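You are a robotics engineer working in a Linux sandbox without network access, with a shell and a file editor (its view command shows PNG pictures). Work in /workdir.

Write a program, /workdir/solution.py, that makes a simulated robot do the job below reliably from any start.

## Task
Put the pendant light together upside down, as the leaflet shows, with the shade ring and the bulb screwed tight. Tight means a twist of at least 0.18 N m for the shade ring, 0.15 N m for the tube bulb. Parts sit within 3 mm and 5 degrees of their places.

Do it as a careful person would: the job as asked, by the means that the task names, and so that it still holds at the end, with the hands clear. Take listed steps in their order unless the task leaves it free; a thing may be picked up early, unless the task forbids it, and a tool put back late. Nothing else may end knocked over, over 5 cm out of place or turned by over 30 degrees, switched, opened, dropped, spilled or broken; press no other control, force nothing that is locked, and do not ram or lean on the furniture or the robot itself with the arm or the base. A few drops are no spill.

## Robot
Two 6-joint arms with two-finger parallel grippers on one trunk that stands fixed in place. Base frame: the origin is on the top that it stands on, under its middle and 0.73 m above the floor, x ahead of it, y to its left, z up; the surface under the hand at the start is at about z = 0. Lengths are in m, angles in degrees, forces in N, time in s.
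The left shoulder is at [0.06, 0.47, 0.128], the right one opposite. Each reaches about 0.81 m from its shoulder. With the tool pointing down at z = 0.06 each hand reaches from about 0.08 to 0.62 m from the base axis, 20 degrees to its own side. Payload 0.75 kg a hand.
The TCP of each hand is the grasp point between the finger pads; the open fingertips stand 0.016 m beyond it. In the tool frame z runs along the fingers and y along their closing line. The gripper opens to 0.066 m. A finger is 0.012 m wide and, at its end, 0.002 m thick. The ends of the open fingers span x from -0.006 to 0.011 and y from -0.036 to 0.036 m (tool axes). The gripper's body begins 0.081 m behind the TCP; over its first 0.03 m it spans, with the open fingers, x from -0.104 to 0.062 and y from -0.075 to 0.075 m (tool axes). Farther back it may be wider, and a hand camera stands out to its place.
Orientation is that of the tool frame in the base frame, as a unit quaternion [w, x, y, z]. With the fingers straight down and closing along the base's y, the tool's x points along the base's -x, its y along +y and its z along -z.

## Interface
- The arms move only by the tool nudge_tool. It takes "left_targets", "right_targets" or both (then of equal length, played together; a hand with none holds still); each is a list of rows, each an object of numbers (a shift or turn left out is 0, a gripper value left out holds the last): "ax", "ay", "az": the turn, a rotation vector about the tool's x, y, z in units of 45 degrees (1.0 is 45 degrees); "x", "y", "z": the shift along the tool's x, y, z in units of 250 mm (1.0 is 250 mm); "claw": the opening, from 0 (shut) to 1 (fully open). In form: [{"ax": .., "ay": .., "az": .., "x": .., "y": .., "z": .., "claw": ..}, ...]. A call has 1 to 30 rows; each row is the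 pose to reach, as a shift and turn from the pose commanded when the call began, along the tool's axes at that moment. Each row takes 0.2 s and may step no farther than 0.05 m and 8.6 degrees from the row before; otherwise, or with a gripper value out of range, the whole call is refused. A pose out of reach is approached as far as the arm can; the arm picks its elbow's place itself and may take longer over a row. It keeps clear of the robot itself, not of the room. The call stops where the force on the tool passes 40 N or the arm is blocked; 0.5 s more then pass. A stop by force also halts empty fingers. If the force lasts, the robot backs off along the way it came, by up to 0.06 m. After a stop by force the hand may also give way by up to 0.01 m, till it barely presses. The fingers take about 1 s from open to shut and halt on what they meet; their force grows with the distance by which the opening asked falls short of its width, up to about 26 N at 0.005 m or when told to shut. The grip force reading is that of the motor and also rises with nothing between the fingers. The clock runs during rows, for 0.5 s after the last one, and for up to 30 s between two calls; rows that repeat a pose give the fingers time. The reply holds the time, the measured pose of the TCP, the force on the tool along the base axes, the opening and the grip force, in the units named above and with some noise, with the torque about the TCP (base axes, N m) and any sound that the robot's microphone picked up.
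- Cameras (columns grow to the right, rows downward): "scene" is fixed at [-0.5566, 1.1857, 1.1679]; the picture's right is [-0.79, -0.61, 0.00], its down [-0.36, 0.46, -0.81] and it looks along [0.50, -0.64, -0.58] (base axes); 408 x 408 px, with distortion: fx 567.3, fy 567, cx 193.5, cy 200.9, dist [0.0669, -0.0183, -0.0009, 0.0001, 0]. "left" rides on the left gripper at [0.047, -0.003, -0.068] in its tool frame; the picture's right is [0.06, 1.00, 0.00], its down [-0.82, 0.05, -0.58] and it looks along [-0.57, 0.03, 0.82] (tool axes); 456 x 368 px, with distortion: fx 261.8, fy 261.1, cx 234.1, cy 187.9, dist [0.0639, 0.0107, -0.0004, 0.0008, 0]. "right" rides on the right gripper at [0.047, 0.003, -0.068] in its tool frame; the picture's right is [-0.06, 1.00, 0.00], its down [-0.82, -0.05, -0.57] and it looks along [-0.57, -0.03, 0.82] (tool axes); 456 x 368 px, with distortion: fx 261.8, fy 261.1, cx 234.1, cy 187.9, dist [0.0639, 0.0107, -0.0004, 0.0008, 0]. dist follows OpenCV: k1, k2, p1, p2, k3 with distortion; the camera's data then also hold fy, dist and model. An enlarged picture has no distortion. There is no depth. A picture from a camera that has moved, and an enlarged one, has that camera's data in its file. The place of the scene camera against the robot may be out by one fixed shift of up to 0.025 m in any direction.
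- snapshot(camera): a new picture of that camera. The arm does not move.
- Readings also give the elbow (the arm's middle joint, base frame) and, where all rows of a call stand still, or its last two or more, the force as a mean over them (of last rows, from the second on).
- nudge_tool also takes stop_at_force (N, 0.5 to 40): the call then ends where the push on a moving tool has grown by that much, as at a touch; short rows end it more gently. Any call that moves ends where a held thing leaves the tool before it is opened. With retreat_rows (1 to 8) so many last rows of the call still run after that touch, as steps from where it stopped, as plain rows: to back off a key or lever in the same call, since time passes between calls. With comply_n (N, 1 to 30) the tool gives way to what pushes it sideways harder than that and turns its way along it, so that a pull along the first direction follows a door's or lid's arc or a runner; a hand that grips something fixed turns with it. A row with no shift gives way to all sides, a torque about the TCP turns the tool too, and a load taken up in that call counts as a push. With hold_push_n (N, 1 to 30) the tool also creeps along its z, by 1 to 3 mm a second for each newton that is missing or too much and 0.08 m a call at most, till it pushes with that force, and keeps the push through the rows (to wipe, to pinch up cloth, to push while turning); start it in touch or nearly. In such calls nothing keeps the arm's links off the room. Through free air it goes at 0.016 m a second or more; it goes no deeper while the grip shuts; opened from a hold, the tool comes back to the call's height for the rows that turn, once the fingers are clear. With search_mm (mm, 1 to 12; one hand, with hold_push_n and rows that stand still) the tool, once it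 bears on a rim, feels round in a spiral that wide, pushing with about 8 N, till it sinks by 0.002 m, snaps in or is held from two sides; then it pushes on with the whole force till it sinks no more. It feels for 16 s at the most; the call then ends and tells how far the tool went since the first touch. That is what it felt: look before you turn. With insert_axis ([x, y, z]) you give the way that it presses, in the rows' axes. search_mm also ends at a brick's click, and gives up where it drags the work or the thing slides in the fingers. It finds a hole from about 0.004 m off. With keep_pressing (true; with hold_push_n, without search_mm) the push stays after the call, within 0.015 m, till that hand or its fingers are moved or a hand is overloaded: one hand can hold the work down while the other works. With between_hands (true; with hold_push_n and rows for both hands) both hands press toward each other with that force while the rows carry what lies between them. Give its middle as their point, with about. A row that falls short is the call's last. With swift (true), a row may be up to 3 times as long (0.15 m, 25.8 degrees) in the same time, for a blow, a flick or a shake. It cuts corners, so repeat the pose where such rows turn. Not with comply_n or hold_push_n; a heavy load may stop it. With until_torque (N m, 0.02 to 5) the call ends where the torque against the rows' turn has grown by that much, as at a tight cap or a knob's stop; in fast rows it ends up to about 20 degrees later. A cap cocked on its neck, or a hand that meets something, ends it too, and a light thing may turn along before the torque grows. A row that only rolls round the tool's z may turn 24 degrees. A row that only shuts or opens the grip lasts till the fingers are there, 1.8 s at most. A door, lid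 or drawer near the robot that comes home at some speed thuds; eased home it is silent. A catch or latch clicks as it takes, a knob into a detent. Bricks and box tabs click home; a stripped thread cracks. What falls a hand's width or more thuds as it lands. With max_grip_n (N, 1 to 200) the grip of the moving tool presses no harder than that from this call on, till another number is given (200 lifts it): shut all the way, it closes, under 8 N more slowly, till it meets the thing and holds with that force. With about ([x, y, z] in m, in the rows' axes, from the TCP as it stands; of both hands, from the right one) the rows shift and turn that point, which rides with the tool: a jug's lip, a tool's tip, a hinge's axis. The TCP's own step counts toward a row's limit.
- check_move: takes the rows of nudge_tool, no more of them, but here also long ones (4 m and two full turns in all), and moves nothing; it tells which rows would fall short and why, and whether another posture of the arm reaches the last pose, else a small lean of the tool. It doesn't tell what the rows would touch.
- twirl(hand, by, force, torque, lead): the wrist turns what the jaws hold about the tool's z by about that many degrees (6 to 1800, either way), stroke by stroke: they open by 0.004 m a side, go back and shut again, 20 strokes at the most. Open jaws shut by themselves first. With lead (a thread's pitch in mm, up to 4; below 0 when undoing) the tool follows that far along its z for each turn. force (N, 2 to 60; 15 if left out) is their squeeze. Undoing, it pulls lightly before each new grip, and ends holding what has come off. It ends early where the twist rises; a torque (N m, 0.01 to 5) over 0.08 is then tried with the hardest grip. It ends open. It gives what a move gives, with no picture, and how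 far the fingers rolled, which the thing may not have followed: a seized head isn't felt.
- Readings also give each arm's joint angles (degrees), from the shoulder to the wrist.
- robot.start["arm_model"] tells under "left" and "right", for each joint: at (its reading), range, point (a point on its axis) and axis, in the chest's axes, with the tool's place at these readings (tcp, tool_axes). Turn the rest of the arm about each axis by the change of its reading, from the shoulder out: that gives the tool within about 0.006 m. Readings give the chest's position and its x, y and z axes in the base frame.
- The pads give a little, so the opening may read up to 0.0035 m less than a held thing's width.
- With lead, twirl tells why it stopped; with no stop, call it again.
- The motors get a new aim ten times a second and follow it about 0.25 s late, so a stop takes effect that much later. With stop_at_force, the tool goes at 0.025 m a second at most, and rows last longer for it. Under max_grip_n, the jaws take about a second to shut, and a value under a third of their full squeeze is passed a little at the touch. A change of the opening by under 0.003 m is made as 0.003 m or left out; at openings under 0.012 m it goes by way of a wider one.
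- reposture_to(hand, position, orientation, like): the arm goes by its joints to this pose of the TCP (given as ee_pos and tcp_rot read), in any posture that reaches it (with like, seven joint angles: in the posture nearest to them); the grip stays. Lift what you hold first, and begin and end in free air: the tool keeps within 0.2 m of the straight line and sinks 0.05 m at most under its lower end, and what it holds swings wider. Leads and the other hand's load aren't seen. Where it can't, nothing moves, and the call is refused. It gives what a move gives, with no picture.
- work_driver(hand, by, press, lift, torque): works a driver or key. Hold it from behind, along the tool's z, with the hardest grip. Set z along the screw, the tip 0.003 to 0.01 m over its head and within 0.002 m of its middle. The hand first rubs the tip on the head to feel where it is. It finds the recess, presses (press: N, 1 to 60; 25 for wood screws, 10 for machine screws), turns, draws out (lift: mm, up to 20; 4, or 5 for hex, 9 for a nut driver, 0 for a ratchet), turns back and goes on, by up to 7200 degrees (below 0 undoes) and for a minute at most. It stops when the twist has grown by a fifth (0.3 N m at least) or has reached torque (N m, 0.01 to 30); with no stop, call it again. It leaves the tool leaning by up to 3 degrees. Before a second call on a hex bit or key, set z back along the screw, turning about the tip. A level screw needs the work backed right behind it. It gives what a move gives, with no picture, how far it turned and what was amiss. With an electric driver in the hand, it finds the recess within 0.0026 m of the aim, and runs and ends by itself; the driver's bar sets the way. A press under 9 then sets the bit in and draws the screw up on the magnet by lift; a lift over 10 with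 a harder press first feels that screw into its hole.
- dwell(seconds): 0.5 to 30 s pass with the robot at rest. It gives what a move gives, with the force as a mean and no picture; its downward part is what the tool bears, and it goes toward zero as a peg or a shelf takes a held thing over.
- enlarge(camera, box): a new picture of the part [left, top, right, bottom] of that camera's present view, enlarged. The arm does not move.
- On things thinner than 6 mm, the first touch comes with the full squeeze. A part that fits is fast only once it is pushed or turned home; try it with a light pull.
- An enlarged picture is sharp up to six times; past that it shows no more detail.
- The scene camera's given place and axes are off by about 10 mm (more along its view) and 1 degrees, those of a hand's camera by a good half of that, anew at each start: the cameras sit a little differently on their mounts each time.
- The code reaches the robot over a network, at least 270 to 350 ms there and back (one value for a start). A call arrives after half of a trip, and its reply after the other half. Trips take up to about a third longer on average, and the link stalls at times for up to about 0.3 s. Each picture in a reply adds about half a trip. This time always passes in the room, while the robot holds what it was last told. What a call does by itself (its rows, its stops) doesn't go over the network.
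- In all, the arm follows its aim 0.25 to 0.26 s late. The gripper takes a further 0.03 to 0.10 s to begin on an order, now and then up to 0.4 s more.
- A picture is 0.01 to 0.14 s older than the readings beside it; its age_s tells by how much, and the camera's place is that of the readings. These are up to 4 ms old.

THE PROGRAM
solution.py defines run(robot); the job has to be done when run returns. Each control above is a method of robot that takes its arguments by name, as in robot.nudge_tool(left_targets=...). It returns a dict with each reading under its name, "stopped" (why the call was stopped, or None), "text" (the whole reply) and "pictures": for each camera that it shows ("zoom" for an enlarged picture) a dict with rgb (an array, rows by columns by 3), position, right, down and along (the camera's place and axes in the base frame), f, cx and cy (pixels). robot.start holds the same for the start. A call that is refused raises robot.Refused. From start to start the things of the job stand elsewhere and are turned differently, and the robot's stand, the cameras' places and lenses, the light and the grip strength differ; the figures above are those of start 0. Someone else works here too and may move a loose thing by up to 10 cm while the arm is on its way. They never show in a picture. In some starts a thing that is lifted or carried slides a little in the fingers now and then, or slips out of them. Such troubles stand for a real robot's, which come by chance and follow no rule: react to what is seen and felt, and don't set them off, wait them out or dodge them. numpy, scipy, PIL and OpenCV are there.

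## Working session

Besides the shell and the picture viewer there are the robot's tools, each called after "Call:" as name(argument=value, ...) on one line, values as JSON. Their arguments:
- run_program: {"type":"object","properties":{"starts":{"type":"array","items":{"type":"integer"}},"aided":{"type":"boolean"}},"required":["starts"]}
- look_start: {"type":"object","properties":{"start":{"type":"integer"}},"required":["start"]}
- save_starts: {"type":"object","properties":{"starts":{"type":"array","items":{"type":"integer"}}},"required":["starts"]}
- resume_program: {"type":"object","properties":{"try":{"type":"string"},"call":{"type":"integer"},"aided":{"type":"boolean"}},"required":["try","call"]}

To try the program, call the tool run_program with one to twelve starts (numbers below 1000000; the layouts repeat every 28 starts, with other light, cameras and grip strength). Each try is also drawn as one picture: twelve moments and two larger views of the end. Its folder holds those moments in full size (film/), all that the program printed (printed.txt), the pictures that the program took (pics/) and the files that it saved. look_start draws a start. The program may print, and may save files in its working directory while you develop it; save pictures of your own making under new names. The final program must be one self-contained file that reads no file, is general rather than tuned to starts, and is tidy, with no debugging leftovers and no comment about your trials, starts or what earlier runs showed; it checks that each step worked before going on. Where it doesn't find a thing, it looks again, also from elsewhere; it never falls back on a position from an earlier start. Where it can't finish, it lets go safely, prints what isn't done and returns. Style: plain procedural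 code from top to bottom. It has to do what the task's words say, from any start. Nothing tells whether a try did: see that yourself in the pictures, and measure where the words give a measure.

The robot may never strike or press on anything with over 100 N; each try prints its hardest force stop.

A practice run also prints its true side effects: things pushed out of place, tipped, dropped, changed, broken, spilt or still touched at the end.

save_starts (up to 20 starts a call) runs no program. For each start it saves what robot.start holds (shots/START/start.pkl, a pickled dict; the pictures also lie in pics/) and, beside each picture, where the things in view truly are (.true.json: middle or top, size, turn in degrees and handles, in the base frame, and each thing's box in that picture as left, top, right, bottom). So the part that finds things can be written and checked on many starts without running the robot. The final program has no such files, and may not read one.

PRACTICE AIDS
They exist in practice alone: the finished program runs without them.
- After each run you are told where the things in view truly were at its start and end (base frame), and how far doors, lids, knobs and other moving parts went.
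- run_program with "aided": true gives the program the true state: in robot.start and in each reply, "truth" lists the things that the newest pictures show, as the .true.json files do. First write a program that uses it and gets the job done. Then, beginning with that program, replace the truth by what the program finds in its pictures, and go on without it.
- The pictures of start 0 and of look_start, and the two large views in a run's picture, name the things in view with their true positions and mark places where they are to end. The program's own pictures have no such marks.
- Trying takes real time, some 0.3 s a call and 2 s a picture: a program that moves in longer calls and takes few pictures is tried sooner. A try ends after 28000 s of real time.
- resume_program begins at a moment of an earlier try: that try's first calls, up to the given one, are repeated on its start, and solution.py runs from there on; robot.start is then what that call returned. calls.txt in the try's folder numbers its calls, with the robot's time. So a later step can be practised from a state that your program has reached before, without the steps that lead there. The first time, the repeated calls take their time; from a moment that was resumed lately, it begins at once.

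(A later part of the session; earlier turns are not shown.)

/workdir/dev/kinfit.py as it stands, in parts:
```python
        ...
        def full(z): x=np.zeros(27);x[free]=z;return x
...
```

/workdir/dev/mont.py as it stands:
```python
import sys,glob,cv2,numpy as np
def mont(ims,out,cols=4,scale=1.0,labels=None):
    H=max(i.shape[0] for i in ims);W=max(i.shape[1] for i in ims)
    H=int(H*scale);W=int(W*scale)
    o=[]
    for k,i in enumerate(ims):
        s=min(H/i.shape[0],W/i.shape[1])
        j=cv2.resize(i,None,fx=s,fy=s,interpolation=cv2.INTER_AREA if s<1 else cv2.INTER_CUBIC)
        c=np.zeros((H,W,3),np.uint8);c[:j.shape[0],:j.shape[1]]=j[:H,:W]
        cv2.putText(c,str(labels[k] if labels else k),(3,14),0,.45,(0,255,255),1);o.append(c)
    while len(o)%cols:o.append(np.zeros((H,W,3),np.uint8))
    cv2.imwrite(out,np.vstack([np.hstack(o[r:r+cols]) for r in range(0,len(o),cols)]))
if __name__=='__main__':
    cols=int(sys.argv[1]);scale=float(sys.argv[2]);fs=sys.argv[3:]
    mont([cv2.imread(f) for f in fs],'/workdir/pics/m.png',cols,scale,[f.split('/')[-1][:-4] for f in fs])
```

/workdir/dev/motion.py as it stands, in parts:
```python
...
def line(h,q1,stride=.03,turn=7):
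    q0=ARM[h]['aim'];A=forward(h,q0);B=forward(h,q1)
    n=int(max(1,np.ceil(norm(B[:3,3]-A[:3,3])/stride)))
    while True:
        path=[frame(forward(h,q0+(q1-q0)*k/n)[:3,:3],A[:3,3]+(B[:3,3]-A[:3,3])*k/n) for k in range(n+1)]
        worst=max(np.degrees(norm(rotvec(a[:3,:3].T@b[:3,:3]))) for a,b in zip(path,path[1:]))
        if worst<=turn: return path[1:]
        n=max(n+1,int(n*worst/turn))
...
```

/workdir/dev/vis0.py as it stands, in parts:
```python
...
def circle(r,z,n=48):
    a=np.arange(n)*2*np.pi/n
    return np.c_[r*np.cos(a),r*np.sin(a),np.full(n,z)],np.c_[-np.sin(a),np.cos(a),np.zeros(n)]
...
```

```bash
cd /workdir; ls; ls dev; cat dev/motion.py
```

```text
dev
pics
runs
shots
show_truth.py
solution.py
start0
base.py
calib.pkl
calib.py
camerr.py
exp1.py
exp2.py
exp3.py
exp4.py
exp5.py
exp6.py
exp7.py
fing.py
kinfit.py
meas.py
mont.py
motion.py
vis0.py
world.py
import numpy as np, cv2, time, pickle, os
from scipy.spatial.transform import Rotation
np.set_printoptions(precision=2,suppress=True,linewidth=200)
inv=np.linalg.inv
norm=np.linalg.norm
S={}
LOG=[]
ARM={}
J=[0,1,3,4,5,6]
def call(name,**k):
    r=getattr(S['robot'],name)(**k)
    if 'left_ee_pos' in r: S['now']=r
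    LOG.append((name,k,dict(r)))
    return r
def save():pickle.dump(LOG,open('log.pkl','wb'))
def truth(name):
    for e in LOG[::-1]:
        for t in e[2].get('truth',[]):
            if t['name']==name:return t
def frame(R=np.eye(3),p=(0,0,0)):
    T=np.eye(4);T[:3,:3]=R;T[:3,3]=p;return T
def rot(v): return cv2.Rodrigues(np.asarray(v,float))[0]
def rotvec(R): return Rotation.from_matrix(R).as_rotvec()
def ap(T,P): return P@T[:3,:3].T+T[:3,3]
def step(v): return frame(rot(v[3:6]),v[:3])
def shifted(T,d): return frame(T[:3,:3],T[:3,3]+d)
def down(yaw=0,pitch=0):
    return rot([0,0,np.radians(yaw)])@np.diag([-1.,1,-1])@rot([0,np.radians(pitch),0])
def forward(h,q,jac=False):
    a=ARM[h];T=np.eye(4);ax=[];pt=[]
    for u,p,t in zip(a['axis'],a['point'],q-a['at']):
        ax.append(T[:3,:3]@u);pt.append(ap(T,p));R=rot(u*t);T=T@frame(R,p-R@p)
    T=T@a['tool']
    if not jac: return T
    return T,np.c_[np.cross(ax,T[:3,3]-pt),ax].T
def solve(h,T,q):
    q=q.copy()
    for i in range(40):
        F,Jm=forward(h,q,True);e=np.r_[T[:3,3]-F[:3,3],rotvec(T[:3,:3]@F[:3,:3].T)]
        if norm(e)<2e-5: break
        d=Jm.T@np.linalg.solve(Jm@Jm.T+1e-5*np.eye(6),e);q+=d*min(1,.4/abs(d).max())
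    return q,norm(e)<1e-3
def read_pose(h):
    w,x,y,z=S['now'][h+'_tcp_rot']
    return frame(Rotation.from_quat([x,y,z,w]).as_matrix(),S['now'][h+'_ee_pos'])
def joints(h): return solve(h,read_pose(h),np.radians(S['now'][h+'_joint angles'])[J])[0]
def tool(h): return forward(h,joints(h)+ARM[h]['off'])
def seed(h,T):
    a=ARM[h];d=T[:3,3]-.2*T[:3,2]-a['point'][1];az=np.arctan2(d[1],d[0])
    q=np.array([az*a['axis'][0][2],.2,1.4,0,1.2,0]);F=forward(h,q)
    F=frame(rot(np.cross(F[:3,2],T[:3,2]))@F[:3,:3]);ang=rotvec(F[:3,:3].T@T[:3,:3])[2]
    q[5]=ang*np.sign(a['axis'][5]@a['tool'][:3,2]);return q
def posture(h,T):
    q,ok=solve(h,T,seed(h,T));q=q-ARM[h]['off'];q[5]=(q[5]+np.pi)%(2*np.pi)-np.pi
    return q,ok
def init(robot):
    S['robot']=robot;S['now']=st=robot.start;LOG.append(('start',{},dict(st)))
    for h in('left','right'):
        m=st['arm_model'][h];ax=np.array(m['axis'])[J];c=np.array(st['chest position'])
        ARM[h]=dict(axis=ax/norm(ax,axis=1)[:,None],point=np.array(m['point'])[J]+c,at=np.radians(m['at'])[J],range=np.radians(m['range'])[J],
          tool=frame(Rotation.from_matrix(np.array(m['tool_axes']).T).as_matrix(),m['tcp']+c),off=np.zeros(6),lag=np.zeros(6),dirn=np.zeros(6))
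        ARM[h]['aim']=joints(h)
def row(C,T,claw=None):
    D=inv(C)@T;v=np.r_[D[:3,3]/.25,np.degrees(rotvec(D[:3,:3]))/45]
    r=dict(zip(('x','y','z','ax','ay','az'),map(float,v)))
    if claw is not None:r['claw']=claw
    return r
def play(h,path,claw=None,**k):
    "path: read-space command poses"
    a=ARM[h];q0=joints(h)
    for i in range(0,len(path),28):
        C=forward(h,a['aim']);part=path[i:i+28]
        r=call('nudge_tool',**{h+'_targets':[row(C,T,claw) for T in part]},**k)
        for T in part:a['aim']=solve(h,T,a['aim'])[0]
        if r['stopped']:
            print('stopped',r['stopped']);a['aim']=joints(h)+a['lag'];break
    return r
def line(h,q1,stride=.03,turn=7):
    q0=ARM[h]['aim'];A=forward(h,q0);B=forward(h,q1)
    n=int(max(1,np.ceil(norm(B[:3,3]-A[:3,3])/stride)))
    while True:
        path=[frame(forward(h,q0+(q1-q0)*k/n)[:3,:3],A[:3,3]+(B[:3,3]-A[:3,3])*k/n) for k in range(n+1)]
        worst=max(np.degrees(norm(rotvec(a[:3,:3].T@b[:3,:3]))) for a,b in zip(path,path[1:]))
        if worst<=turn: return path[1:]
        n=max(n+1,int(n*worst/turn))
BAND=np.radians([.3,.5,.3,.1,.2,.3])
SAG=np.radians([0,-.8,-.5,0,0,0])
def go(h,T,claw=None,stride=.03,**k):
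    q,ok=posture(h,T);a=ARM[h]
    if not ok: print('UNREACHABLE',T[:3,3])
    d=np.clip((q-joints(h))/np.radians(.4),-1,1)
    keep=a['aim']-joints(h)
    lag=np.where(abs(d)>.99,SAG+BAND*d,keep)
    a['dirn']=np.where(abs(d)>.99,d,a['dirn']);a['lag']=SAG
    return play(h,line(h,q+lag,stride),claw,**k)
def settle(h,T,tol=.0007,tolz=.0015,n=6,verbose=False):
    q,ok=posture(h,T);a=ARM[h]
    for i in range(n):
        F=tool(h);e=T[:3,3]-F[:3,3];ang=np.degrees(norm(rotvec(T[:3,:3]@F[:3,:3].T)[:2]))
        dq=q-joints(h)
        if verbose:print('   settle',i,e*1000,round(ang,2),np.degrees(dq))
        if norm(e[:2])<tol and abs(e[2])<tolz and ang<.6: return True
        flip=(np.sign(dq)!=a['dirn'])&(abs(dq)>np.radians([.05,.12,.12,.3,.3,.6]))
        a['dirn']=np.where(flip,np.sign(dq),a['dirn'])
        play(h,line(h,a['aim']+dq+flip*np.sign(dq)*BAND*1.2))
    return False
def grip(h,claw,**k):
    C=forward(h,ARM[h]['aim']);return play(h,[C],claw,**k)
def snap(c):return call('snapshot',camera=c)['pictures'][c]
def zoom(c,box):return call('enlarge',camera=c,box=[float(b) for b in box])['pictures']['zoom']
def rep(h,tag,*names):
    r=S['now'];print(tag,'t',r['t'],'tcp',tool(h)[:3,3]*1000,'F',r[h+'_ft_force'],'w',r[h+'_grip_width'],r[h+'_gripper_force'],[(truth(n)['centre'],truth(n)['tilt'],truth(n)['yaw']) for n in names])
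def extra(r):
    return [l for l in r['text'].split('\n') if not l.startswith(('left_','right_','chest','t:'))]
def trim(h,err,tol=.0008,n=4,verbose=False):
    for i in range(n):
        e=err()
        if verbose:print('   trim',e*1000)
        if norm(e[:2])<tol and abs(e[2])<.002:return
        play(h,[shifted(forward(h,ARM[h]['aim']),e)])
def reach(h,T,**k):
    go(h,T,**k);a=ARM[h];q,ok=posture(h,T)
    play(h,line(h,a['aim']+q-joints(h)))
    trim(h,lambda:T[:3,3]-tool(h)[:3,3])
def setup0(robot):
    init(robot)
    ARM['right']['off']=np.radians([-0.69,-0.37,0.26,1.85,0.16,3.09]);ARM['left']['off']=np.radians([1.47,-0.3,0.11,-2.71,-1.45,-2.58])
    return np.array(truth('pendant body')['centre'])
def cen(n): return np.array(truth(n)['centre'])
def take(h,n,R,z,x=.003,force=200):
    c=cen(n)-R[:,0]*x
    reach(h,frame(R,[c[0],c[1],.08]),claw=1);reach(h,frame(R,[c[0],c[1],z]),stride=.015)
    grip(h,0,max_grip_n=force);rep(h,'grip',n)
    go(h,frame(R,[c[0],c[1],z+.02]),stride=.006);rep(h,'up',n)
    r=go(h,frame(R,[c[0],c[1],.2]),stride=.02);rep(h,'up',n)
    assert not r['stopped']
def over(h,n,R,P):
    d=tool(h)[:3,:3].T@(cen(n)-tool(h)[:3,3]);T=frame(R,P-R@d)
    go(h,frame(R,[*T[:2,3],max(T[2,3],tool(h)[2,3])]));reach(h,T,stride=.015);trim(h,lambda:P-cen(n),tol=.0005);rep(h,'over',n)
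def lower(h,n,dz,k,show=True):
    for i in range(k):
        play(h,[shifted(forward(h,ARM[h]['aim']),[0,0,-dz])])
        if show:rep(h,' low',n)
def press(h,n,rows=5,**k):
    r=call('nudge_tool',**{h+'_targets':[{}]*rows},**k);ARM[h]['aim']=joints(h)+ARM[h]['lag'];rep(h,'press',n);print(extra(r)[1:]);return r
def free(h,n,claw=1,z=.2):
    grip(h,claw);rep(h,'open',n);T=tool(h);T[2,3]=z;go(h,T,stride=.015);rep(h,'left',n)
```

```bash
cd /workdir; cat dev/vis0.py; cat dev/world.py; cat dev/kinfit.py; cat dev/fing.py
```

```text
import numpy as np, cv2, pickle, sys
from scipy.spatial.transform import Rotation as Rot
from scipy.ndimage import map_coordinates, gaussian_filter1d
from scipy.optimize import least_squares
def frame(R,p):
    T=np.eye(4);T[:3,:3]=R;T[:3,3]=p;return T
inv=np.linalg.inv
def camT(c): 
    return frame(Rot.from_matrix(np.c_[c['right'],c['down'],c['along']]).as_matrix(),c['position'])
def pix(c,q):
    z=np.maximum(q[:,2],1e-3);x,y=q[:,0]/z,q[:,1]/z
    if 'dist' in c:
        k1,k2,p1,p2,k3=c['dist']; r2=x*x+y*y; s=1+k1*r2+k2*r2*r2
        x,y=x*s+2*p1*x*y+p2*(r2+2*x*x),y*s+p1*(r2+2*y*y)+2*p2*x*y
    return np.c_[c['f']*x+c['cx'],c.get('fy',c['f'])*y+c['cy']]
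def ap(T,P): return P@T[:3,:3].T+T[:3,3]
def step(v): return frame(Rot.from_rotvec(v[3:6]).as_matrix(),v[:3])
def hits(prof,o,d):
    p=np.array(prof);r0,z0=p[:-1].T;dr,dz=np.diff(p,axis=0).T
    dz=np.where(abs(dz)<1e-6,1e-6,dz);k=dr/dz
    A=r0+k*(o[2]-z0);B=k*d[:,2:]
    a=(d[:,:2]**2).sum(1)[:,None]-B*B;b=(d[:,:2]@o[:2])[:,None]-A*B;c=o[:2]@o[:2]-A*A
    with np.errstate(all='ignore'):
        s=np.sqrt(b*b-a*c);t=np.stack([(-b+s)/a,(-b-s)/a]);u=(o[2]+t*d[:,2:]-z0)/dz
        flat=abs(dz)<2e-6
        tf=(z0-o[2])/d[:,2:];rf=np.hypot(o[0]+tf*d[:,:1],o[1]+tf*d[:,1:2]);uf=(rf-r0)/dr
        t=np.where(flat,tf,t);u=np.where(flat,uf,u)
    return np.where((u>=0)&(u<=1)&(t>0),t,np.inf).min((0,2))
def circle(r,z,n=48):
    a=np.arange(n)*2*np.pi/n
    return np.c_[r*np.cos(a),r*np.sin(a),np.full(n,z)],np.c_[-np.sin(a),np.cos(a),np.zeros(n)]
def outline(prof,eye,n=48):
    P,T=[],[]
    for (r,z),(r1,z1) in zip(prof[:-1],prof[1:]):
        if r>0: p,t=circle(r,z,n);P.append(p);T.append(t)
        if abs(z1-z)>1e-3:
            k=(r1-r)/(z1-z);c=(r+k*(eye[2]-z))/max(np.hypot(*eye[:2]),1e-6)
            if abs(c)<1:
                for a in np.arctan2(eye[1],eye[0])+np.array([1,-1])*np.arccos(c):
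                    m=int(abs(z1-z)/.003)+1;u=(np.arange(m)+.5)/m;rr=r+u*(r1-r)
                    P.append(np.c_[rr*np.cos(a),rr*np.sin(a),z+u*(z1-z)]);T.append(np.tile([k*np.cos(a),k*np.sin(a),1],(m,1)))
    P=np.vstack(P);T=np.vstack(T);N=np.cross(T,P-eye);N/=np.linalg.norm(N,axis=1)[:,None]
    a=np.isfinite(hits(prof,eye,P+1e-4*N-eye));b=np.isfinite(hits(prof,eye,P-1e-4*N-eye))
    N[a]*=-1
    return P[a!=b],N[a!=b]
def maps(rgb):
    f=cv2.GaussianBlur(rgb.astype(np.float32),(0,0),.6);L=np.log(f+12)
    a=L[...,0]-L[...,1];b=L[...,1]-L[...,2];v=L.mean(2)
    sg=lambda x:1/(1+np.exp(-x))
    return dict(gold=sg((b-.55)*8)*sg((.6-a)*10),red=sg((a-.52)*10)*sg((.6-b)*8),green=sg((-a-.15)*8),
      black=sg((4.45-v)*6)*sg((.28-a-b)*14)*sg((a+.2)*15),white=sg((v-4.95)*8)*sg((.2-a-b)*25),lum=v/2,f=f)
def search(c,M,q,qn,rng,f=None):
    u=pix(c,q);n=pix(c,q+1e-4*qn)-u;n/=np.linalg.norm(n,axis=1)[:,None]+1e-12
    s=np.arange(-rng-2,rng+2.01,.5);X=u[:,None]+s[None,:,None]*n[:,None]
    v=map_coordinates(M,[X[...,1],X[...,0]],order=1,cval=np.nan)
    g=np.nan_to_num(v[:,:-6]-v[:,6:],nan=0);s2=s[3:-3]
    i=np.argmax(g*(1-.3*(s2/(rng+1))**2),1);k=np.arange(len(i));st=g[k,i]
    if f is not None:
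        v=np.stack([map_coordinates(f[...,j],[X[...,1],X[...,0]],order=1,mode='nearest') for j in range(3)],-1)
        g=np.linalg.norm(v[:,2:-4]-v[:,4:-2],axis=2)
        i=np.argmax(np.where(abs(np.arange(len(s2))-i[:,None])<=3,g,-1),1)
    i=np.clip(i,1,len(s2)-2);a,b,cc=g[k,i-1],g[k,i],g[k,i+1]
    off=s2[i]+.5*np.clip(.5*(a-cc)/np.minimum(a-2*b+cc,-1e-6),-1,1)
    return u+off[:,None]*n,n,st
def draw(c,U,scale=2,col=(255,0,255),im=None):
    if im is None: im=cv2.resize(c['rgb'][...,::-1],None,fx=scale,fy=scale,interpolation=cv2.INTER_CUBIC)
    for x,y in U:
        if abs(x)<2000 and abs(y)<2000: cv2.circle(im,(int(((x+.5)*scale-.5)*16),int(((y+.5)*scale-.5)*16)),14,col,-1,cv2.LINE_AA,4)
    return im
def fit(c,feats,T,sig,rngs=(16,10,6,3,2),extra=None):
    """T: object->camera. feats(eye,extra)->[(P,N,map)]"""
    M=maps(c['rgb']);T0=T.copy();v=np.zeros(6);sig=np.array(sig,float)
    for rng in rngs:
        T=T0@step(v);eye=inv(T)[:3,3];P=[];U=[];Nn=[];W=[];I=[]
        for j,(p,n,m) in enumerate(feats(eye)):
            if not len(p): continue
            u,nn,st=search(c,M[m],ap(T,p),n@T[:3,:3].T,rng,M['f'])
            P.append(p);U.append(u);Nn.append(nn);W.append(np.clip(st/.4,0,1)*(st>.15));I.append(np.full(len(p),j))
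        P,U,Nn,W,I=map(np.concatenate,(P,U,Nn,W,I))
        res=lambda v:((pix(c,ap(T0@step(v),P))-U)*Nn).sum(1)
        for it in range(5):
            r=res(v);J=np.stack([(res(v+1e-5*e)-r)/1e-5 for e in np.eye(6)],1)
            w=W/(1+(r/(rng/4))**2)
            v=v-np.linalg.solve(J.T@(J*w[:,None])+np.diag(1/sig**2),J.T@(w*r)+v/sig**2)
    r=res(v)
    return T0@step(v),dict(P=P,U=U,r=r,W=W,I=I,N=Nn)
def pics(run):
    L=pickle.load(open(run+'/log.pkl','rb'));o=[]
    for e in L:
        if 'left_ee_pos' in e[2]: last=e[2]
        for k in last: e[2].setdefault(k,last[k])
        if e[0] in('snapshot','enlarge'): o.append((list(e[2]['pictures'].values())[0],e))
    return L,o
def ringp(ro,ri,h,c=.0008,ci=.001): return [(ri+ci,0),(ro-c,0),(ro,c),(ro,h-c),(ro-c,h),(ri+ci,h),(ri,h-ci),(ri,ci),(ri+ci,0)]
from vis0 import *
from mont import mont
PLATE_Z=.032
SOCK=[(0,.110),(.019,.110),(.019,.140),(.0172,.142),(0,.142)]
SHADE=[(.0205,0),(.048,0),(.095,.031),(.095,.043),(.0935,.043),(.0935,.0315),(.047,.0015),(.0205,.0015),(.0205,0)]
def square(eye,half,z,n=14):
    P=[];N=[]
    for k in range(4):
        o=np.array([np.cos(k*np.pi/2),np.sin(k*np.pi/2),0]);t=np.array([-o[1],o[0],0])
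        hx=half[k%2];hy=half[1-k%2]
        if eye@o<hx:
            P.append(o*hx+np.linspace(-.9,.9,n)[:,None]*hy*t+[0,0,z]);N.append(np.tile(o,(n,1)))
    P=np.vstack(P);N=np.vstack(N);T=np.c_[-N[:,1],N[:,0],0*N[:,0]]
    n3=np.cross(T,P-eye);n3*=np.sign((n3*N).sum(1))[:,None];return P,n3/np.linalg.norm(n3,axis=1)[:,None]
def rim(r,z,eye,n=48,sign=1):
    P,T=circle(r,z,n);N=np.cross(T,P-eye);N*=sign*np.sign((N[:,:2]*P[:,:2]).sum(1))[:,None]
    return P,N/np.linalg.norm(N,axis=1)[:,None]
def fingermask(c):
    v=cv2.GaussianBlur(c['rgb'].astype(np.float32).max(2),(0,0),1)<75
    v=cv2.morphologyEx(v.astype(np.uint8),cv2.MORPH_OPEN,np.ones((5,5)))
    return v
def worldfeats(tr,mask=None):
    b=np.array(tr['pendant body']['centre'][:2]+[0.])
    def feats(eye):
        F=[]
        p,n=square(eye-b,[.0597,.0597],PLATE_Z)
        ok=~np.isfinite(hits([(0,.09),(.026,.09),(.026,.145),(0,.145)],eye-b,p-(eye-b)));F.append((p[ok]+b,n[ok],'gold'))
        p,n=outline(SOCK,eye-b);k=p[:,2]>.112;F.append((p[k]+b,n[k],'black'))
        for nm,m,prof in[('brass collar','gold',ringp(.0265,.0195,.012)),('shade ring','black',ringp(.0263,.0191,.014)),('fibre washer','red',ringp(.027,.0193,.004,.0002,.0002))]:
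            t=tr[nm]
            o=np.array(t['centre'][:2]+[t['foot_top_z'][0]]);p,n=outline(prof,eye-o,24);F.append((p+o,n,m))
        o=np.array(tr['enamel shade']['centre'][:2]+[.012])
        p,n=rim(.0935,.043,eye-o);F.append((p+o,n,'white'))
        p,n=rim(.0205,.0015,eye-o,16,-1);F.append((p+o,n,'white'))
        return F
    return feats
def locate(c,tr,fmask):
    T=inv(camT(c));M=maps(c['rgb']);feats0=worldfeats(tr)
    def vis(T):
        def feats(eye):
            o=[]
            for p,n,m in feats0(eye):
                q=ap(T,p);u=pix(c,q);k=(q[:,2]>.02)&(u[:,0]>4)&(u[:,0]<452)&(u[:,1]>4)&(u[:,1]<364)&(np.hypot(q[:,0],q[:,1])<1.3*q[:,2])
                k[k]&=~fmask[u[k,1].astype(int),u[k,0].astype(int)]
                o.append((p[k],n[k],m))
            return o
        return feats
    F=vis(T)(inv(T)[:3,3]);best=(-1,0)
    Mb={m:cv2.GaussianBlur(M[m],(0,0),2) for m in('gold','black','red','white')}
    for ax in np.arange(-7,7.1,.7):
      for ay in np.arange(-7,7.1,.7):
       for az in(-4,0,4):
        T1=frame(Rot.from_rotvec([ax,ay,az],degrees=True).as_matrix(),[0,0,0])@T;s=0
        for p,n,m in F:
            if len(p):
                s+=(map_coordinates(Mb[m],pix(c,ap(T1,p-.003*n)).T[::-1],order=0)-map_coordinates(Mb[m],pix(c,ap(T1,p+.003*n)).T[::-1],order=0)).sum()
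        if s>best[0]:best=(s,T1)
    T1=best[1]
    for rn in((12,8,5),(5,3,2,2)):
        T1,o=fit(c,vis(T1),T1,[.1,.1,.1,.3,.3,.3],rn)
    return inv(T1),o
from vis0 import *
D=pickle.load(open('calib.pkl','rb'))
J=[0,1,3,4,5,6]
def fk(m,q):
    T=np.eye(4);ax=[];pt=[]
    for j in J:
        a=np.array(m['axis'][j]);a=a/np.linalg.norm(a);p=np.array(m['point'][j])+[0,0,.128]
        ax.append(T[:3,:3]@a);pt.append(ap(T,p[None])[0])
        R=Rot.from_rotvec(a*np.radians(q[j]-m['at'][j])).as_matrix();T=T@frame(R,p-R@p)
    return T@frame(Rot.from_matrix(np.array(m['tool_axes']).T).as_matrix(),np.array(m['tcp'])+[0,0,.128]),np.array(ax),np.array(pt)
def ik(m,T,q):
    q=np.array(q,float)
    for i in range(6):
        F,ax,pt=fk(m,q);e=np.r_[T[:3,3]-F[:3,3],Rot.from_matrix(T[:3,:3]@F[:3,:3].T).as_rotvec()]
        Jm=np.c_[np.cross(ax,F[:3,3]-pt),ax].T;q[J]+=np.degrees(np.linalg.solve(Jm,e))
    return q
if __name__=='__main__':
  for key,V in D.items():
    V=[v for v in V if v['n']>90]
    m=V[0]['model']
    print(key,len(V),'fk err mm',np.round([np.linalg.norm(fk(m,v['q'])[0][:3,3]-v['T'][:3,3])*1000 for v in V],1).max())
    X=[inv(v['T'])@v['C'] for v in V];print(' mount spread',np.round(np.std([x[:3,3] for x in X],0)*1000,2),np.round(np.mean([x[:3,3] for x in X],0)*1000,1))
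    X0=frame(Rot.from_matrix([x[:3,:3] for x in X]).mean().as_matrix(),np.mean([x[:3,3] for x in X],0))
    for v in V:
        F,ax,pt=fk(m,v['q']);v['F']=F
        g=lambda j,p:ax[j]@np.cross(p-pt[j],[0,0,-1])
        com=F[:3,3]-.09*F[:3,2]
        v['g']=np.array([0,(g(1,com)*1+g(1,(pt[2]+pt[4])/2)*1+g(1,pt[2])*.6),g(2,com)+g(2,(pt[2]+pt[4])/2),g(3,com),g(4,com),0])
    for name,free in[('offsets+mount',list(range(12))+[24,25,26]),('+sag',list(range(12))+[13,14,15,16,24,25,26]),('+gain',list(range(12))+[13,14,15,16]+list(range(18,24))+[24,25,26])]:
        def camera(x,v):
            q=np.array(v['q'],float);q[J]+=x[:6]+x[12:18]*v['g']+x[18:24]*np.radians(np.array(v['q'])[J])
            return fk(m,q)[0]@inv(v['F'])@v['C']@inv(X0)@step(np.r_[x[6:9]/1000,np.radians(x[9:12])])@X0
        def full(z): x=np.zeros(27);x[free]=z;return x
        def res(z,sep=False):
            x=full(z);R=[]
            for v in V:
                o=v['o'];P=o['P'].copy();k=o['I']==0;P[k,2]+=x[24]/1000
                k=o['I']==1;P[k,:2]+=x[25:27]/1000*0
                R.append((((pix(v['c'],ap(inv(camera(x,v)),P))-o['U'])*o['N']).sum(1))[(o['W']>.5)&(abs(o['r'])<1.5)])
            return R if sep else np.r_[np.concatenate(R),z/3]
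        s=least_squares(res,np.zeros(len(free)),loss='soft_l1');x=full(s.x)
        print(' ',name,'q',np.round(x[:6],2),'mount',np.round(x[6:12],2),'sag',np.round(x[13:17],1),'gain',np.round(x[18:24],1),'plate',round(x[24],1))
        print('     px',np.round([np.sqrt(np.mean(r**2)) for r in res(s.x,True)],1))
from vis0 import *
np.set_printoptions(precision=2,suppress=True,linewidth=200)
def undist(c,u):
    K=np.array([[c['f'],0,c['cx']],[0,c['fy'],c['cy']],[0,0,1]]);return cv2.undistortPoints(np.array(u,float)[:,None],K,np.array(c['dist']))[:,0]
def lines(c):
    g=cv2.GaussianBlur(c['rgb'][...,0].astype(np.float32),(0,0),.7);m=(g<85).astype(np.uint8);m=cv2.morphologyEx(m,cv2.MORPH_OPEN,np.ones((3,3)))
    n,lab=cv2.connectedComponents(m);out=[]
    for sx,seed in((-1,(20,260)),(1,(445,250))):
        ys,xs=np.nonzero(lab==lab[seed[1],seed[0]]);k=np.argmin(ys+sx*xs*.9);A=np.array([xs[k],ys[k]],float)
        B=A+[-sx*3,24];segs=[(A,A+[sx*45,19]),(A,B),(B,B+[sx*19,55])];Ls=[]
        for a,b in segs:
            for rng in(8,3):
                t=(b-a)/np.linalg.norm(b-a);nn=np.array([-t[1],t[0]]);P=a+np.linspace(.15,.85,20)[:,None]*(b-a);s=np.arange(-rng,rng+.1,.25)
                X=P[:,None]+s[None,:,None]*nn;v=map_coordinates(g,[X[...,1],X[...,0]],order=1);gr=abs(v[:,4:]-v[:,:-4])**4+1e-9
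                Q=P+((gr*s[2:-2]).sum(1)/gr.sum(1))[:,None]*nn;vx,vy,x0,y0=cv2.fitLine(Q.astype(np.float32),cv2.DIST_HUBER,0,.01,.01).ravel()
                d=np.array([vx,vy]);p=np.array([x0,y0]);a,b=p+d*((a-p)@d),p+d*((b-p)@d)
            e=np.c_[undist(c,[a,b]),[1,1]];l=np.cross(*e);Ls.append(l/np.linalg.norm(l))
        out.append(Ls)
    return out
for run in('005_start0','005_start2'):
    L,P=pics('/workdir/runs/'+run)
    for h in('right','left'):
        Q=[(p,e) for p,e in P if e[1]['camera']==h]
        Q=[Q[i] for i in(1,12,16,17,18,20)];obs=[]
        for c,e in Q:
            try:
                ls=lines(c)
                if np.isfinite(ls).all(): obs.append((e[2][h+"_grip_width"],ls))
            except Exception as ex: print(ex)
        r=e[2];w,x,y,z=r[h+'_tcp_rot'];X=inv(frame(Rot.from_quat([x,y,z,w]).as_matrix(),r[h+'_ee_pos']))@camT(c)
        def res(p):
            Xc=inv(step(np.r_[0,p[0],0,p[1],0,p[2]])@X);R=[]
            for w,ls in obs:
                for sx,Ls in zip((-1,1),ls):
                    A=np.array([p[3],sx*w/2,p[4]]);B=np.array([p[5],sx*w/2,p[6]]);U=A+[p[7]*.02,sx*p[8]*.02,-.02];D=B+[p[9]*.02,0,-.02]
                    for l,pp in zip(Ls,((A,U),(A,B),(B,D))):
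                        q=ap(Xc,np.array(pp));R+=list(q@l/q[:,2]*262)
            return np.r_[R,(p[7]-.2)*.1]
        s=least_squares(res,[0,0,0,.005,.016,-.005,.016,.2,.3,-.2],loss='cauchy',f_scale=.5);p=s.x
        print(run,h,[o[0] for o in obs],'dy',p[:1]*1000,'rx rz',np.degrees(p[1:3]),'A',p[3:5]*1000,'B',p[5:7]*1000,p[7:],np.median(abs(s.fun)).round(2))
```

View /workdir/start0/pics/000_scene.png

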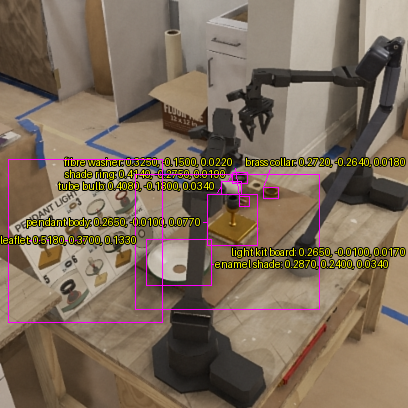

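```bash
cd /workdir; cat dev/exp5.py; echo ------; cat dev/exp6.py; cat show_truth.py; python3 show_truth.py | head -60; ls runs
```

```text
def run(robot):
    init(robot)
    ARM['right']['off']=np.radians([-0.69,-0.37,0.26,1.85,0.16,3.09]);ARM['left']['off']=np.radians([1.47,-0.3,0.11,-2.71,-1.45,-2.58])
    b=np.array(truth('pendant body')['centre'])
    try:
        go('left',frame(down(-30),[0.25,0.37,0.24]))
        h='right';n='brass collar';c=truth(n)['centre'];R=down(10)
        T=frame(R,[c[0],c[1],.08]);go(h,T);settle(h,T,verbose=True);snap(h)
        T=frame(R,[c[0],c[1],.031]);go(h,T,stride=.015);settle(h,T,verbose=True);snap(h);rep(h,'down',n)
        r=grip(h,0,max_grip_n=15);rep(h,'grip',n);print(extra(r))
        go(h,frame(R,[c[0],c[1],.19]));rep(h,'up',n);snap(h)
        R=down(60);T=frame(R,[b[0],b[1],.19]);go(h,T);settle(h,T,verbose=True);rep(h,'over',n);snap(h)
        for z in(.168,.162,.157,.152,.145,.135,.128,.124):
            T=frame(R,[b[0],b[1],z]);go(h,T,stride=.005);rep(h,'z%.3f'%z,n)
            if z>.16:settle(h,T,verbose=True);rep(h,'z',n);snap(h)
        r=grip(h,1);rep(h,'open',n);print(extra(r))
        go(h,frame(R,[b[0],b[1],.2]));rep(h,'up',n);snap(h)
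        go(h,frame(down(40),[.2,-.33,.24]))
        h='left';n='enamel shade';c=np.array(truth(n)['centre']);u=np.array([.06,.47,0])-b;u[2]=0;u/=norm(u)
        R=down(np.degrees(np.arctan2(u[1],u[0]))-90);p=c+u*.094
        T=frame(R,[p[0],p[1],.1]);go(h,T,claw=.4);settle(h,T);snap(h)
        T=frame(R,[p[0],p[1],.058]);go(h,T,stride=.015);settle(h,T);snap(h);rep(h,'down',n)
        r=grip(h,0,max_grip_n=200);rep(h,'grip',n)
        go(h,frame(R,[p[0],p[1],.09]),stride=.01);rep(h,'up',n);snap(h);snap('scene')
        go(h,frame(R,[p[0],p[1],.22]),stride=.02);rep(h,'up',n);snap(h);zoom('scene',[110,150,280,320])
        call('dwell',seconds=5);rep(h,'wait',n)
    finally: save()
------
def run(robot):
    b=setup0(robot)
    try:
        go('left',frame(down(-30),[0.25,0.37,0.24]))
        h='right';n='brass collar'
        take(h,n,down(10),.030);over(h,n,down(60),np.r_[b[:2],.158]);snap(h)
        lower(h,n,.004,12);snap(h)
        free(h,n);snap(h)
        go(h,frame(down(40),[.2,-.33,.24]))
        h='left';n='enamel shade';c=cen(n);u=np.array([.06,.47,0])-b;u[2]=0;u/=norm(u)
        R=down(np.degrees(np.arctan2(u[1],u[0]))-90);p=c+u*.094-R[:,0]*.003
        reach(h,frame(R,[p[0],p[1],.1]),claw=.4);reach(h,frame(R,[p[0],p[1],.058]),stride=.015)
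        r=grip(h,0,max_grip_n=200);rep(h,'grip',n)
        go(h,frame(R,[p[0],p[1],.09]),stride=.01);go(h,frame(R,[p[0],p[1],.22]),stride=.02);rep(h,'up',n)
        over(h,n,R,np.r_[b[:2],.175]);snap(h)
        lower(h,n,.004,10);snap(h)
        free(h,n,.4,.24)
    finally: save()
import json,glob,pickle
for s in range(28):
    try: t=json.load(open(f'shots/{s}/pics/000_scene.true.json'))
    except Exception as e: continue
    st=pickle.load(open(f'shots/{s}/start.pkl','rb'))
    print(s, st['left_ee_pos'], st['right_ee_pos'])
    for th in t['things']:
        print('   ',th['name'],th['centre'],th['size'],th['yaw'],th['tilt'],th['foot_top_z'], {k:v for k,v in th.items() if k not in('name','centre','size','yaw','tilt','foot_top_z','box')})
0 [0.2864, 0.0328, 0.2375] [0.3343, -0.2504, 0.2401]
    brass collar [0.272, -0.264, 0.018] [0.053, 0.053, 0.012] 95.0 0 [0.012, 0.024] {}
    enamel shade [0.287, 0.24, 0.034] [0.19, 0.19, 0.043] 14.0 0 [0.012, 0.055] {}
    fibre washer [0.325, -0.15, 0.022] [0.054, 0.054, 0.004] -90.0 0 [0.02, 0.024] {}
    shade ring [0.414, -0.275, 0.019] [0.053, 0.053, 0.014] 67.0 0 [0.012, 0.026] {}
    tube bulb [0.408, -0.18, 0.034] [0.043, 0.043, 0.11] 105.0 90 [0.012, 0.055] {}
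    pendant body [0.265, -0.01, 0.077] [0.12, 0.12, 0.13] -90.0 0 [0.012, 0.142] {}
    light kit board [0.265, -0.01, 0.017] [0.62, 0.3, 0.034] -90.0 0 [0.0, 0.034] {}
    leaflet [0.518, 0.37, 0.133] [0.42, 0.193, 0.265] -90.0 0 [0.0, 0.265] {}
1 [0.3415, 0.0877, 0.2378] [0.3111, -0.1665, 0.2394]
    brass collar [0.332, 0.105, 0.018] [0.053, 0.053, 0.012] -171.0 0 [0.012, 0.024] {}
    enamel shade [0.3, 0.28, 0.034] [0.19, 0.19, 0.043] 66.0 0 [0.012, 0.055] {}
    fibre washer [0.375, -0.15, 0.022] [0.054, 0.054, 0.004] -90.0 0 [0.02, 0.024] {}
    shade ring [0.281, -0.312, 0.019] [0.053, 0.053, 0.014] -34.0 0 [0.012, 0.026] {}
    tube bulb [0.444, -0.3, 0.033] [0.043, 0.043, 0.11] -31.0 91 [0.006, 0.061] {}
    pendant body [0.315, -0.01, 0.077] [0.12, 0.12, 0.13] -90.0 0 [0.012, 0.142] {}
    light kit board [0.315, -0.01, 0.017] [0.62, 0.3, 0.034] -90.0 0 [0.0, 0.034] {}
    leaflet [0.568, 0.37, 0.133] [0.42, 0.193, 0.265] -90.0 0 [0.0, 0.265] {}
2 [0.2872, 0.0236, 0.2372] [0.2887, -0.2051, 0.3009]
    brass collar [0.189, -0.159, 0.018] [0.053, 0.053, 0.012] -102.0 0 [0.012, 0.024] {}
    enamel shade [0.292, 0.27, 0.034] [0.19, 0.19, 0.043] -109.0 0 [0.012, 0.055] {}
    fibre washer [0.375, -0.15, 0.022] [0.054, 0.054, 0.004] -90.0 0 [0.02, 0.024] {}
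    shade ring [0.297, -0.285, 0.019] [0.053, 0.053, 0.014] -103.0 0 [0.012, 0.026] {}
    tube bulb [0.178, -0.066, 0.034] [0.043, 0.043, 0.11] 136.0 90 [0.012, 0.055] {}
    pendant body [0.315, -0.01, 0.077] [0.12, 0.12, 0.13] -90.0 0 [0.012, 0.142] {}
    light kit board [0.315, -0.01, 0.017] [0.62, 0.3, 0.034] -90.0 0 [0.0, 0.034] {}
3 [0.3331, 0.116, 0.2382] [0.3532, -0.2224, 0.2398]
    brass collar [0.15, -0.01, 0.018] [0.053, 0.053, 0.012] -70.0 0 [0.012, 0.024] {}
    enamel shade [0.26, 0.34, 0.034] [0.19, 0.19, 0.043] -26.0 0 [0.012, 0.055] {}
    fibre washer [0.325, -0.1, 0.022] [0.054, 0.054, 0.004] -90.0 0 [0.02, 0.024] {}
    shade ring [0.122, -0.145, 0.019] [0.053, 0.053, 0.014] 126.0 0 [0.012, 0.026] {}
    tube bulb [0.215, -0.228, 0.034] [0.043, 0.043, 0.11] 118.0 90 [0.012, 0.055] {}
    pendant body [0.265, 0.04, 0.077] [0.12, 0.12, 0.13] -90.0 0 [0.012, 0.142] {}
    light kit board [0.265, 0.04, 0.017] [0.62, 0.3, 0.034] -90.0 0 [0.0, 0.034] {}
    leaflet [0.518, 0.42, 0.133] [0.42, 0.193, 0.265] -90.0 0 [0.0, 0.265] {}
4 [0.2892, 0.2044, 0.2711] [0.3432, -0.0773, 0.2379]
    brass collar [0.248, 0.157, 0.018] [0.053, 0.053, 0.012] -1.0 0 [0.012, 0.024] {}
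    enamel shade [0.341, 0.329, 0.034] [0.19, 0.19, 0.043] -170.0 0 [0.012, 0.055] {}
    fibre washer [0.375, -0.1, 0.022] [0.054, 0.054, 0.004] -90.0 0 [0.02, 0.024] {}
    shade ring [0.184, 0.057, 0.019] [0.053, 0.053, 0.014] -83.0 0 [0.012, 0.026] {}
    tube bulb [0.172, -0.17, 0.033] [0.043, 0.043, 0.11] 44.0 92 [0.006, 0.061] {}
    pendant body [0.315, 0.04, 0.077] [0.12, 0.12, 0.13] -90.0 0 [0.012, 0.142] {}
    light kit board [0.315, 0.04, 0.017] [0.62, 0.3, 0.034] -90.0 0 [0.0, 0.034] {}
    leaflet [0.568, 0.42, 0.133] [0.42, 0.193, 0.265] -90.0 0 [0.0, 0.265] {}
5 [0.2716, 0.0993, 0.2842] [0.2926, -0.1985, 0.2627]
    brass collar [0.45, -0.263, 0.016] [0.053, 0.053, 0.012] 158.0 24 [-0.004, 0.037] {}
    enamel shade [0.267, 0.27, 0.034] [0.19, 0.19, 0.043] -22.0 0 [0.012, 0.055] {}
    fibre washer [0.375, -0.1, 0.022] [0.054, 0.054, 0.004] -90.0 0 [0.02, 0.024] {}
    shade ring [0.319, -0.182, 0.019] [0.053, 0.053, 0.014] -33.0 0 [0.012, 0.026] {}
    tube bulb [0.207, 0.015, 0.034] [0.043, 0.043, 0.11] 116.0 90 [0.012, 0.055] {}
    pendant body [0.315, 0.04, 0.077] [0.12, 0.12, 0.13] -90.0 0 [0.012, 0.142] {}
    light kit board [0.315, 0.04, 0.017] [0.62, 0.3, 0.034] -90.0 0 [0.0, 0.034] {}
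6 [0.3947, 0.4712, 0.2319] [0.3986, -0.3129, 0.2395]
    brass collar [0.148, -0.152, 0.018] [0.053, 0.053, 0.012] 160.0 0 [0.012, 0.024] {}
    enamel shade [0.226, 0.234, 0.034] [0.19, 0.19, 0.043] 58.0 0 [0.012, 0.055] {}
    fibre washer [0.325, -0.15, 0.022] [0.054, 0.054, 0.004] -90.0 0 [0.02, 0.024] {}
    shade ring [0.151, -0.051, 0.019] [0.053, 0.053, 0.014] -85.0 0 [0.012, 0.026] {}
    tube bulb [0.293, -0.344, 0.021] [0.043, 0.043, 0.11] -99.0 90 [-0.006, 0.047] {}
    leaflet [0.518, 0.37, 0.133] [0.42, 0.193, 0.265] -90.0 0 [0.0, 0.265] {}
    pendant body [0.265, -0.01, 0.077] [0.12, 0.12, 0.13] -90.0 0 [0.012, 0.142] {}
003_start6
004_start6
005_start0
005_start2
006_start2
007_start2
008_start2
009_start2
010_start0
011_start0
012_start0Traceback (most recent call last):
  File "/workdir/show_truth.py", line 6, in <module>
    print(s, st['left_ee_pos'], st['right_ee_pos'])
    ~~~~~^^^^^^^^^^^^^^^^^^^^^^^^^^^^^^^^^^^^^^^^^^
BrokenPipeError: [Errno 32] Broken pipe
```

```bash
cd /workdir; cat > dev/plan.py <<'EOF'
import json,numpy as np,cv2
ims=[]
for s in range(28):
    t={x['name']:x for x in json.load(open(f'shots/{s}/pics/000_scene.true.json'))['things']}
    k=380;im=np.full((250,380,3),255,np.uint8)
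    P=lambda p:(int(190-p[1]*k),int(240-p[0]*k))
    b=np.array(t['pendant body']['centre'])
    def rect(c,hx,hy,col,th=1): cv2.rectangle(im,P((c[0]+hx,c[1]+hy)),P((c[0]-hx,c[1]-hy)),col,th)
    rect(b,.15,.31,(90,120,160));rect(b,.06,.06,(0,180,220),-1);rect(b+[.06,-.24,0],.03,.03,(120,180,200),-1)
    for n,col in(('brass collar',(0,160,220)),('shade ring',(0,0,0)),('fibre washer',(0,0,200)),('enamel shade',(0,140,0))):
        if n in t:
            cv2.circle(im,P(t[n]['centre']),int(t[n]['size'][0]/2*k),col,2)
            if t[n]['tilt']>2: cv2.putText(im,str(t[n]['tilt']),P(t[n]['centre']),0,.4,(255,0,255))
    if 'tube bulb' in t:
        u=t['tube bulb'];a=np.radians(u['yaw']);d=np.array([np.cos(a),np.sin(a),0]);c=np.array(u['centre'])
        cv2.line(im,P(c-.035*d),P(c+.035*d),(200,150,150),15);cv2.putText(im,str(u['tilt']),P(c),0,.4,(255,0,255))
    for y in(.47,-.47): cv2.circle(im,P((.06,y)),int(.56*k),(200,200,200),1)
    cv2.putText(im,str(s),(5,15),0,.5,(0,0,0));cv2.rectangle(im,(0,0),(379,249),(0,0,0));ims.append(im)
cv2.imwrite('pics/plan.png',np.vstack([np.hstack(ims[i:i+4]) for i in range(0,28,4)]))
EOF
python3 dev/plan.py
```

```text
(no output)
```

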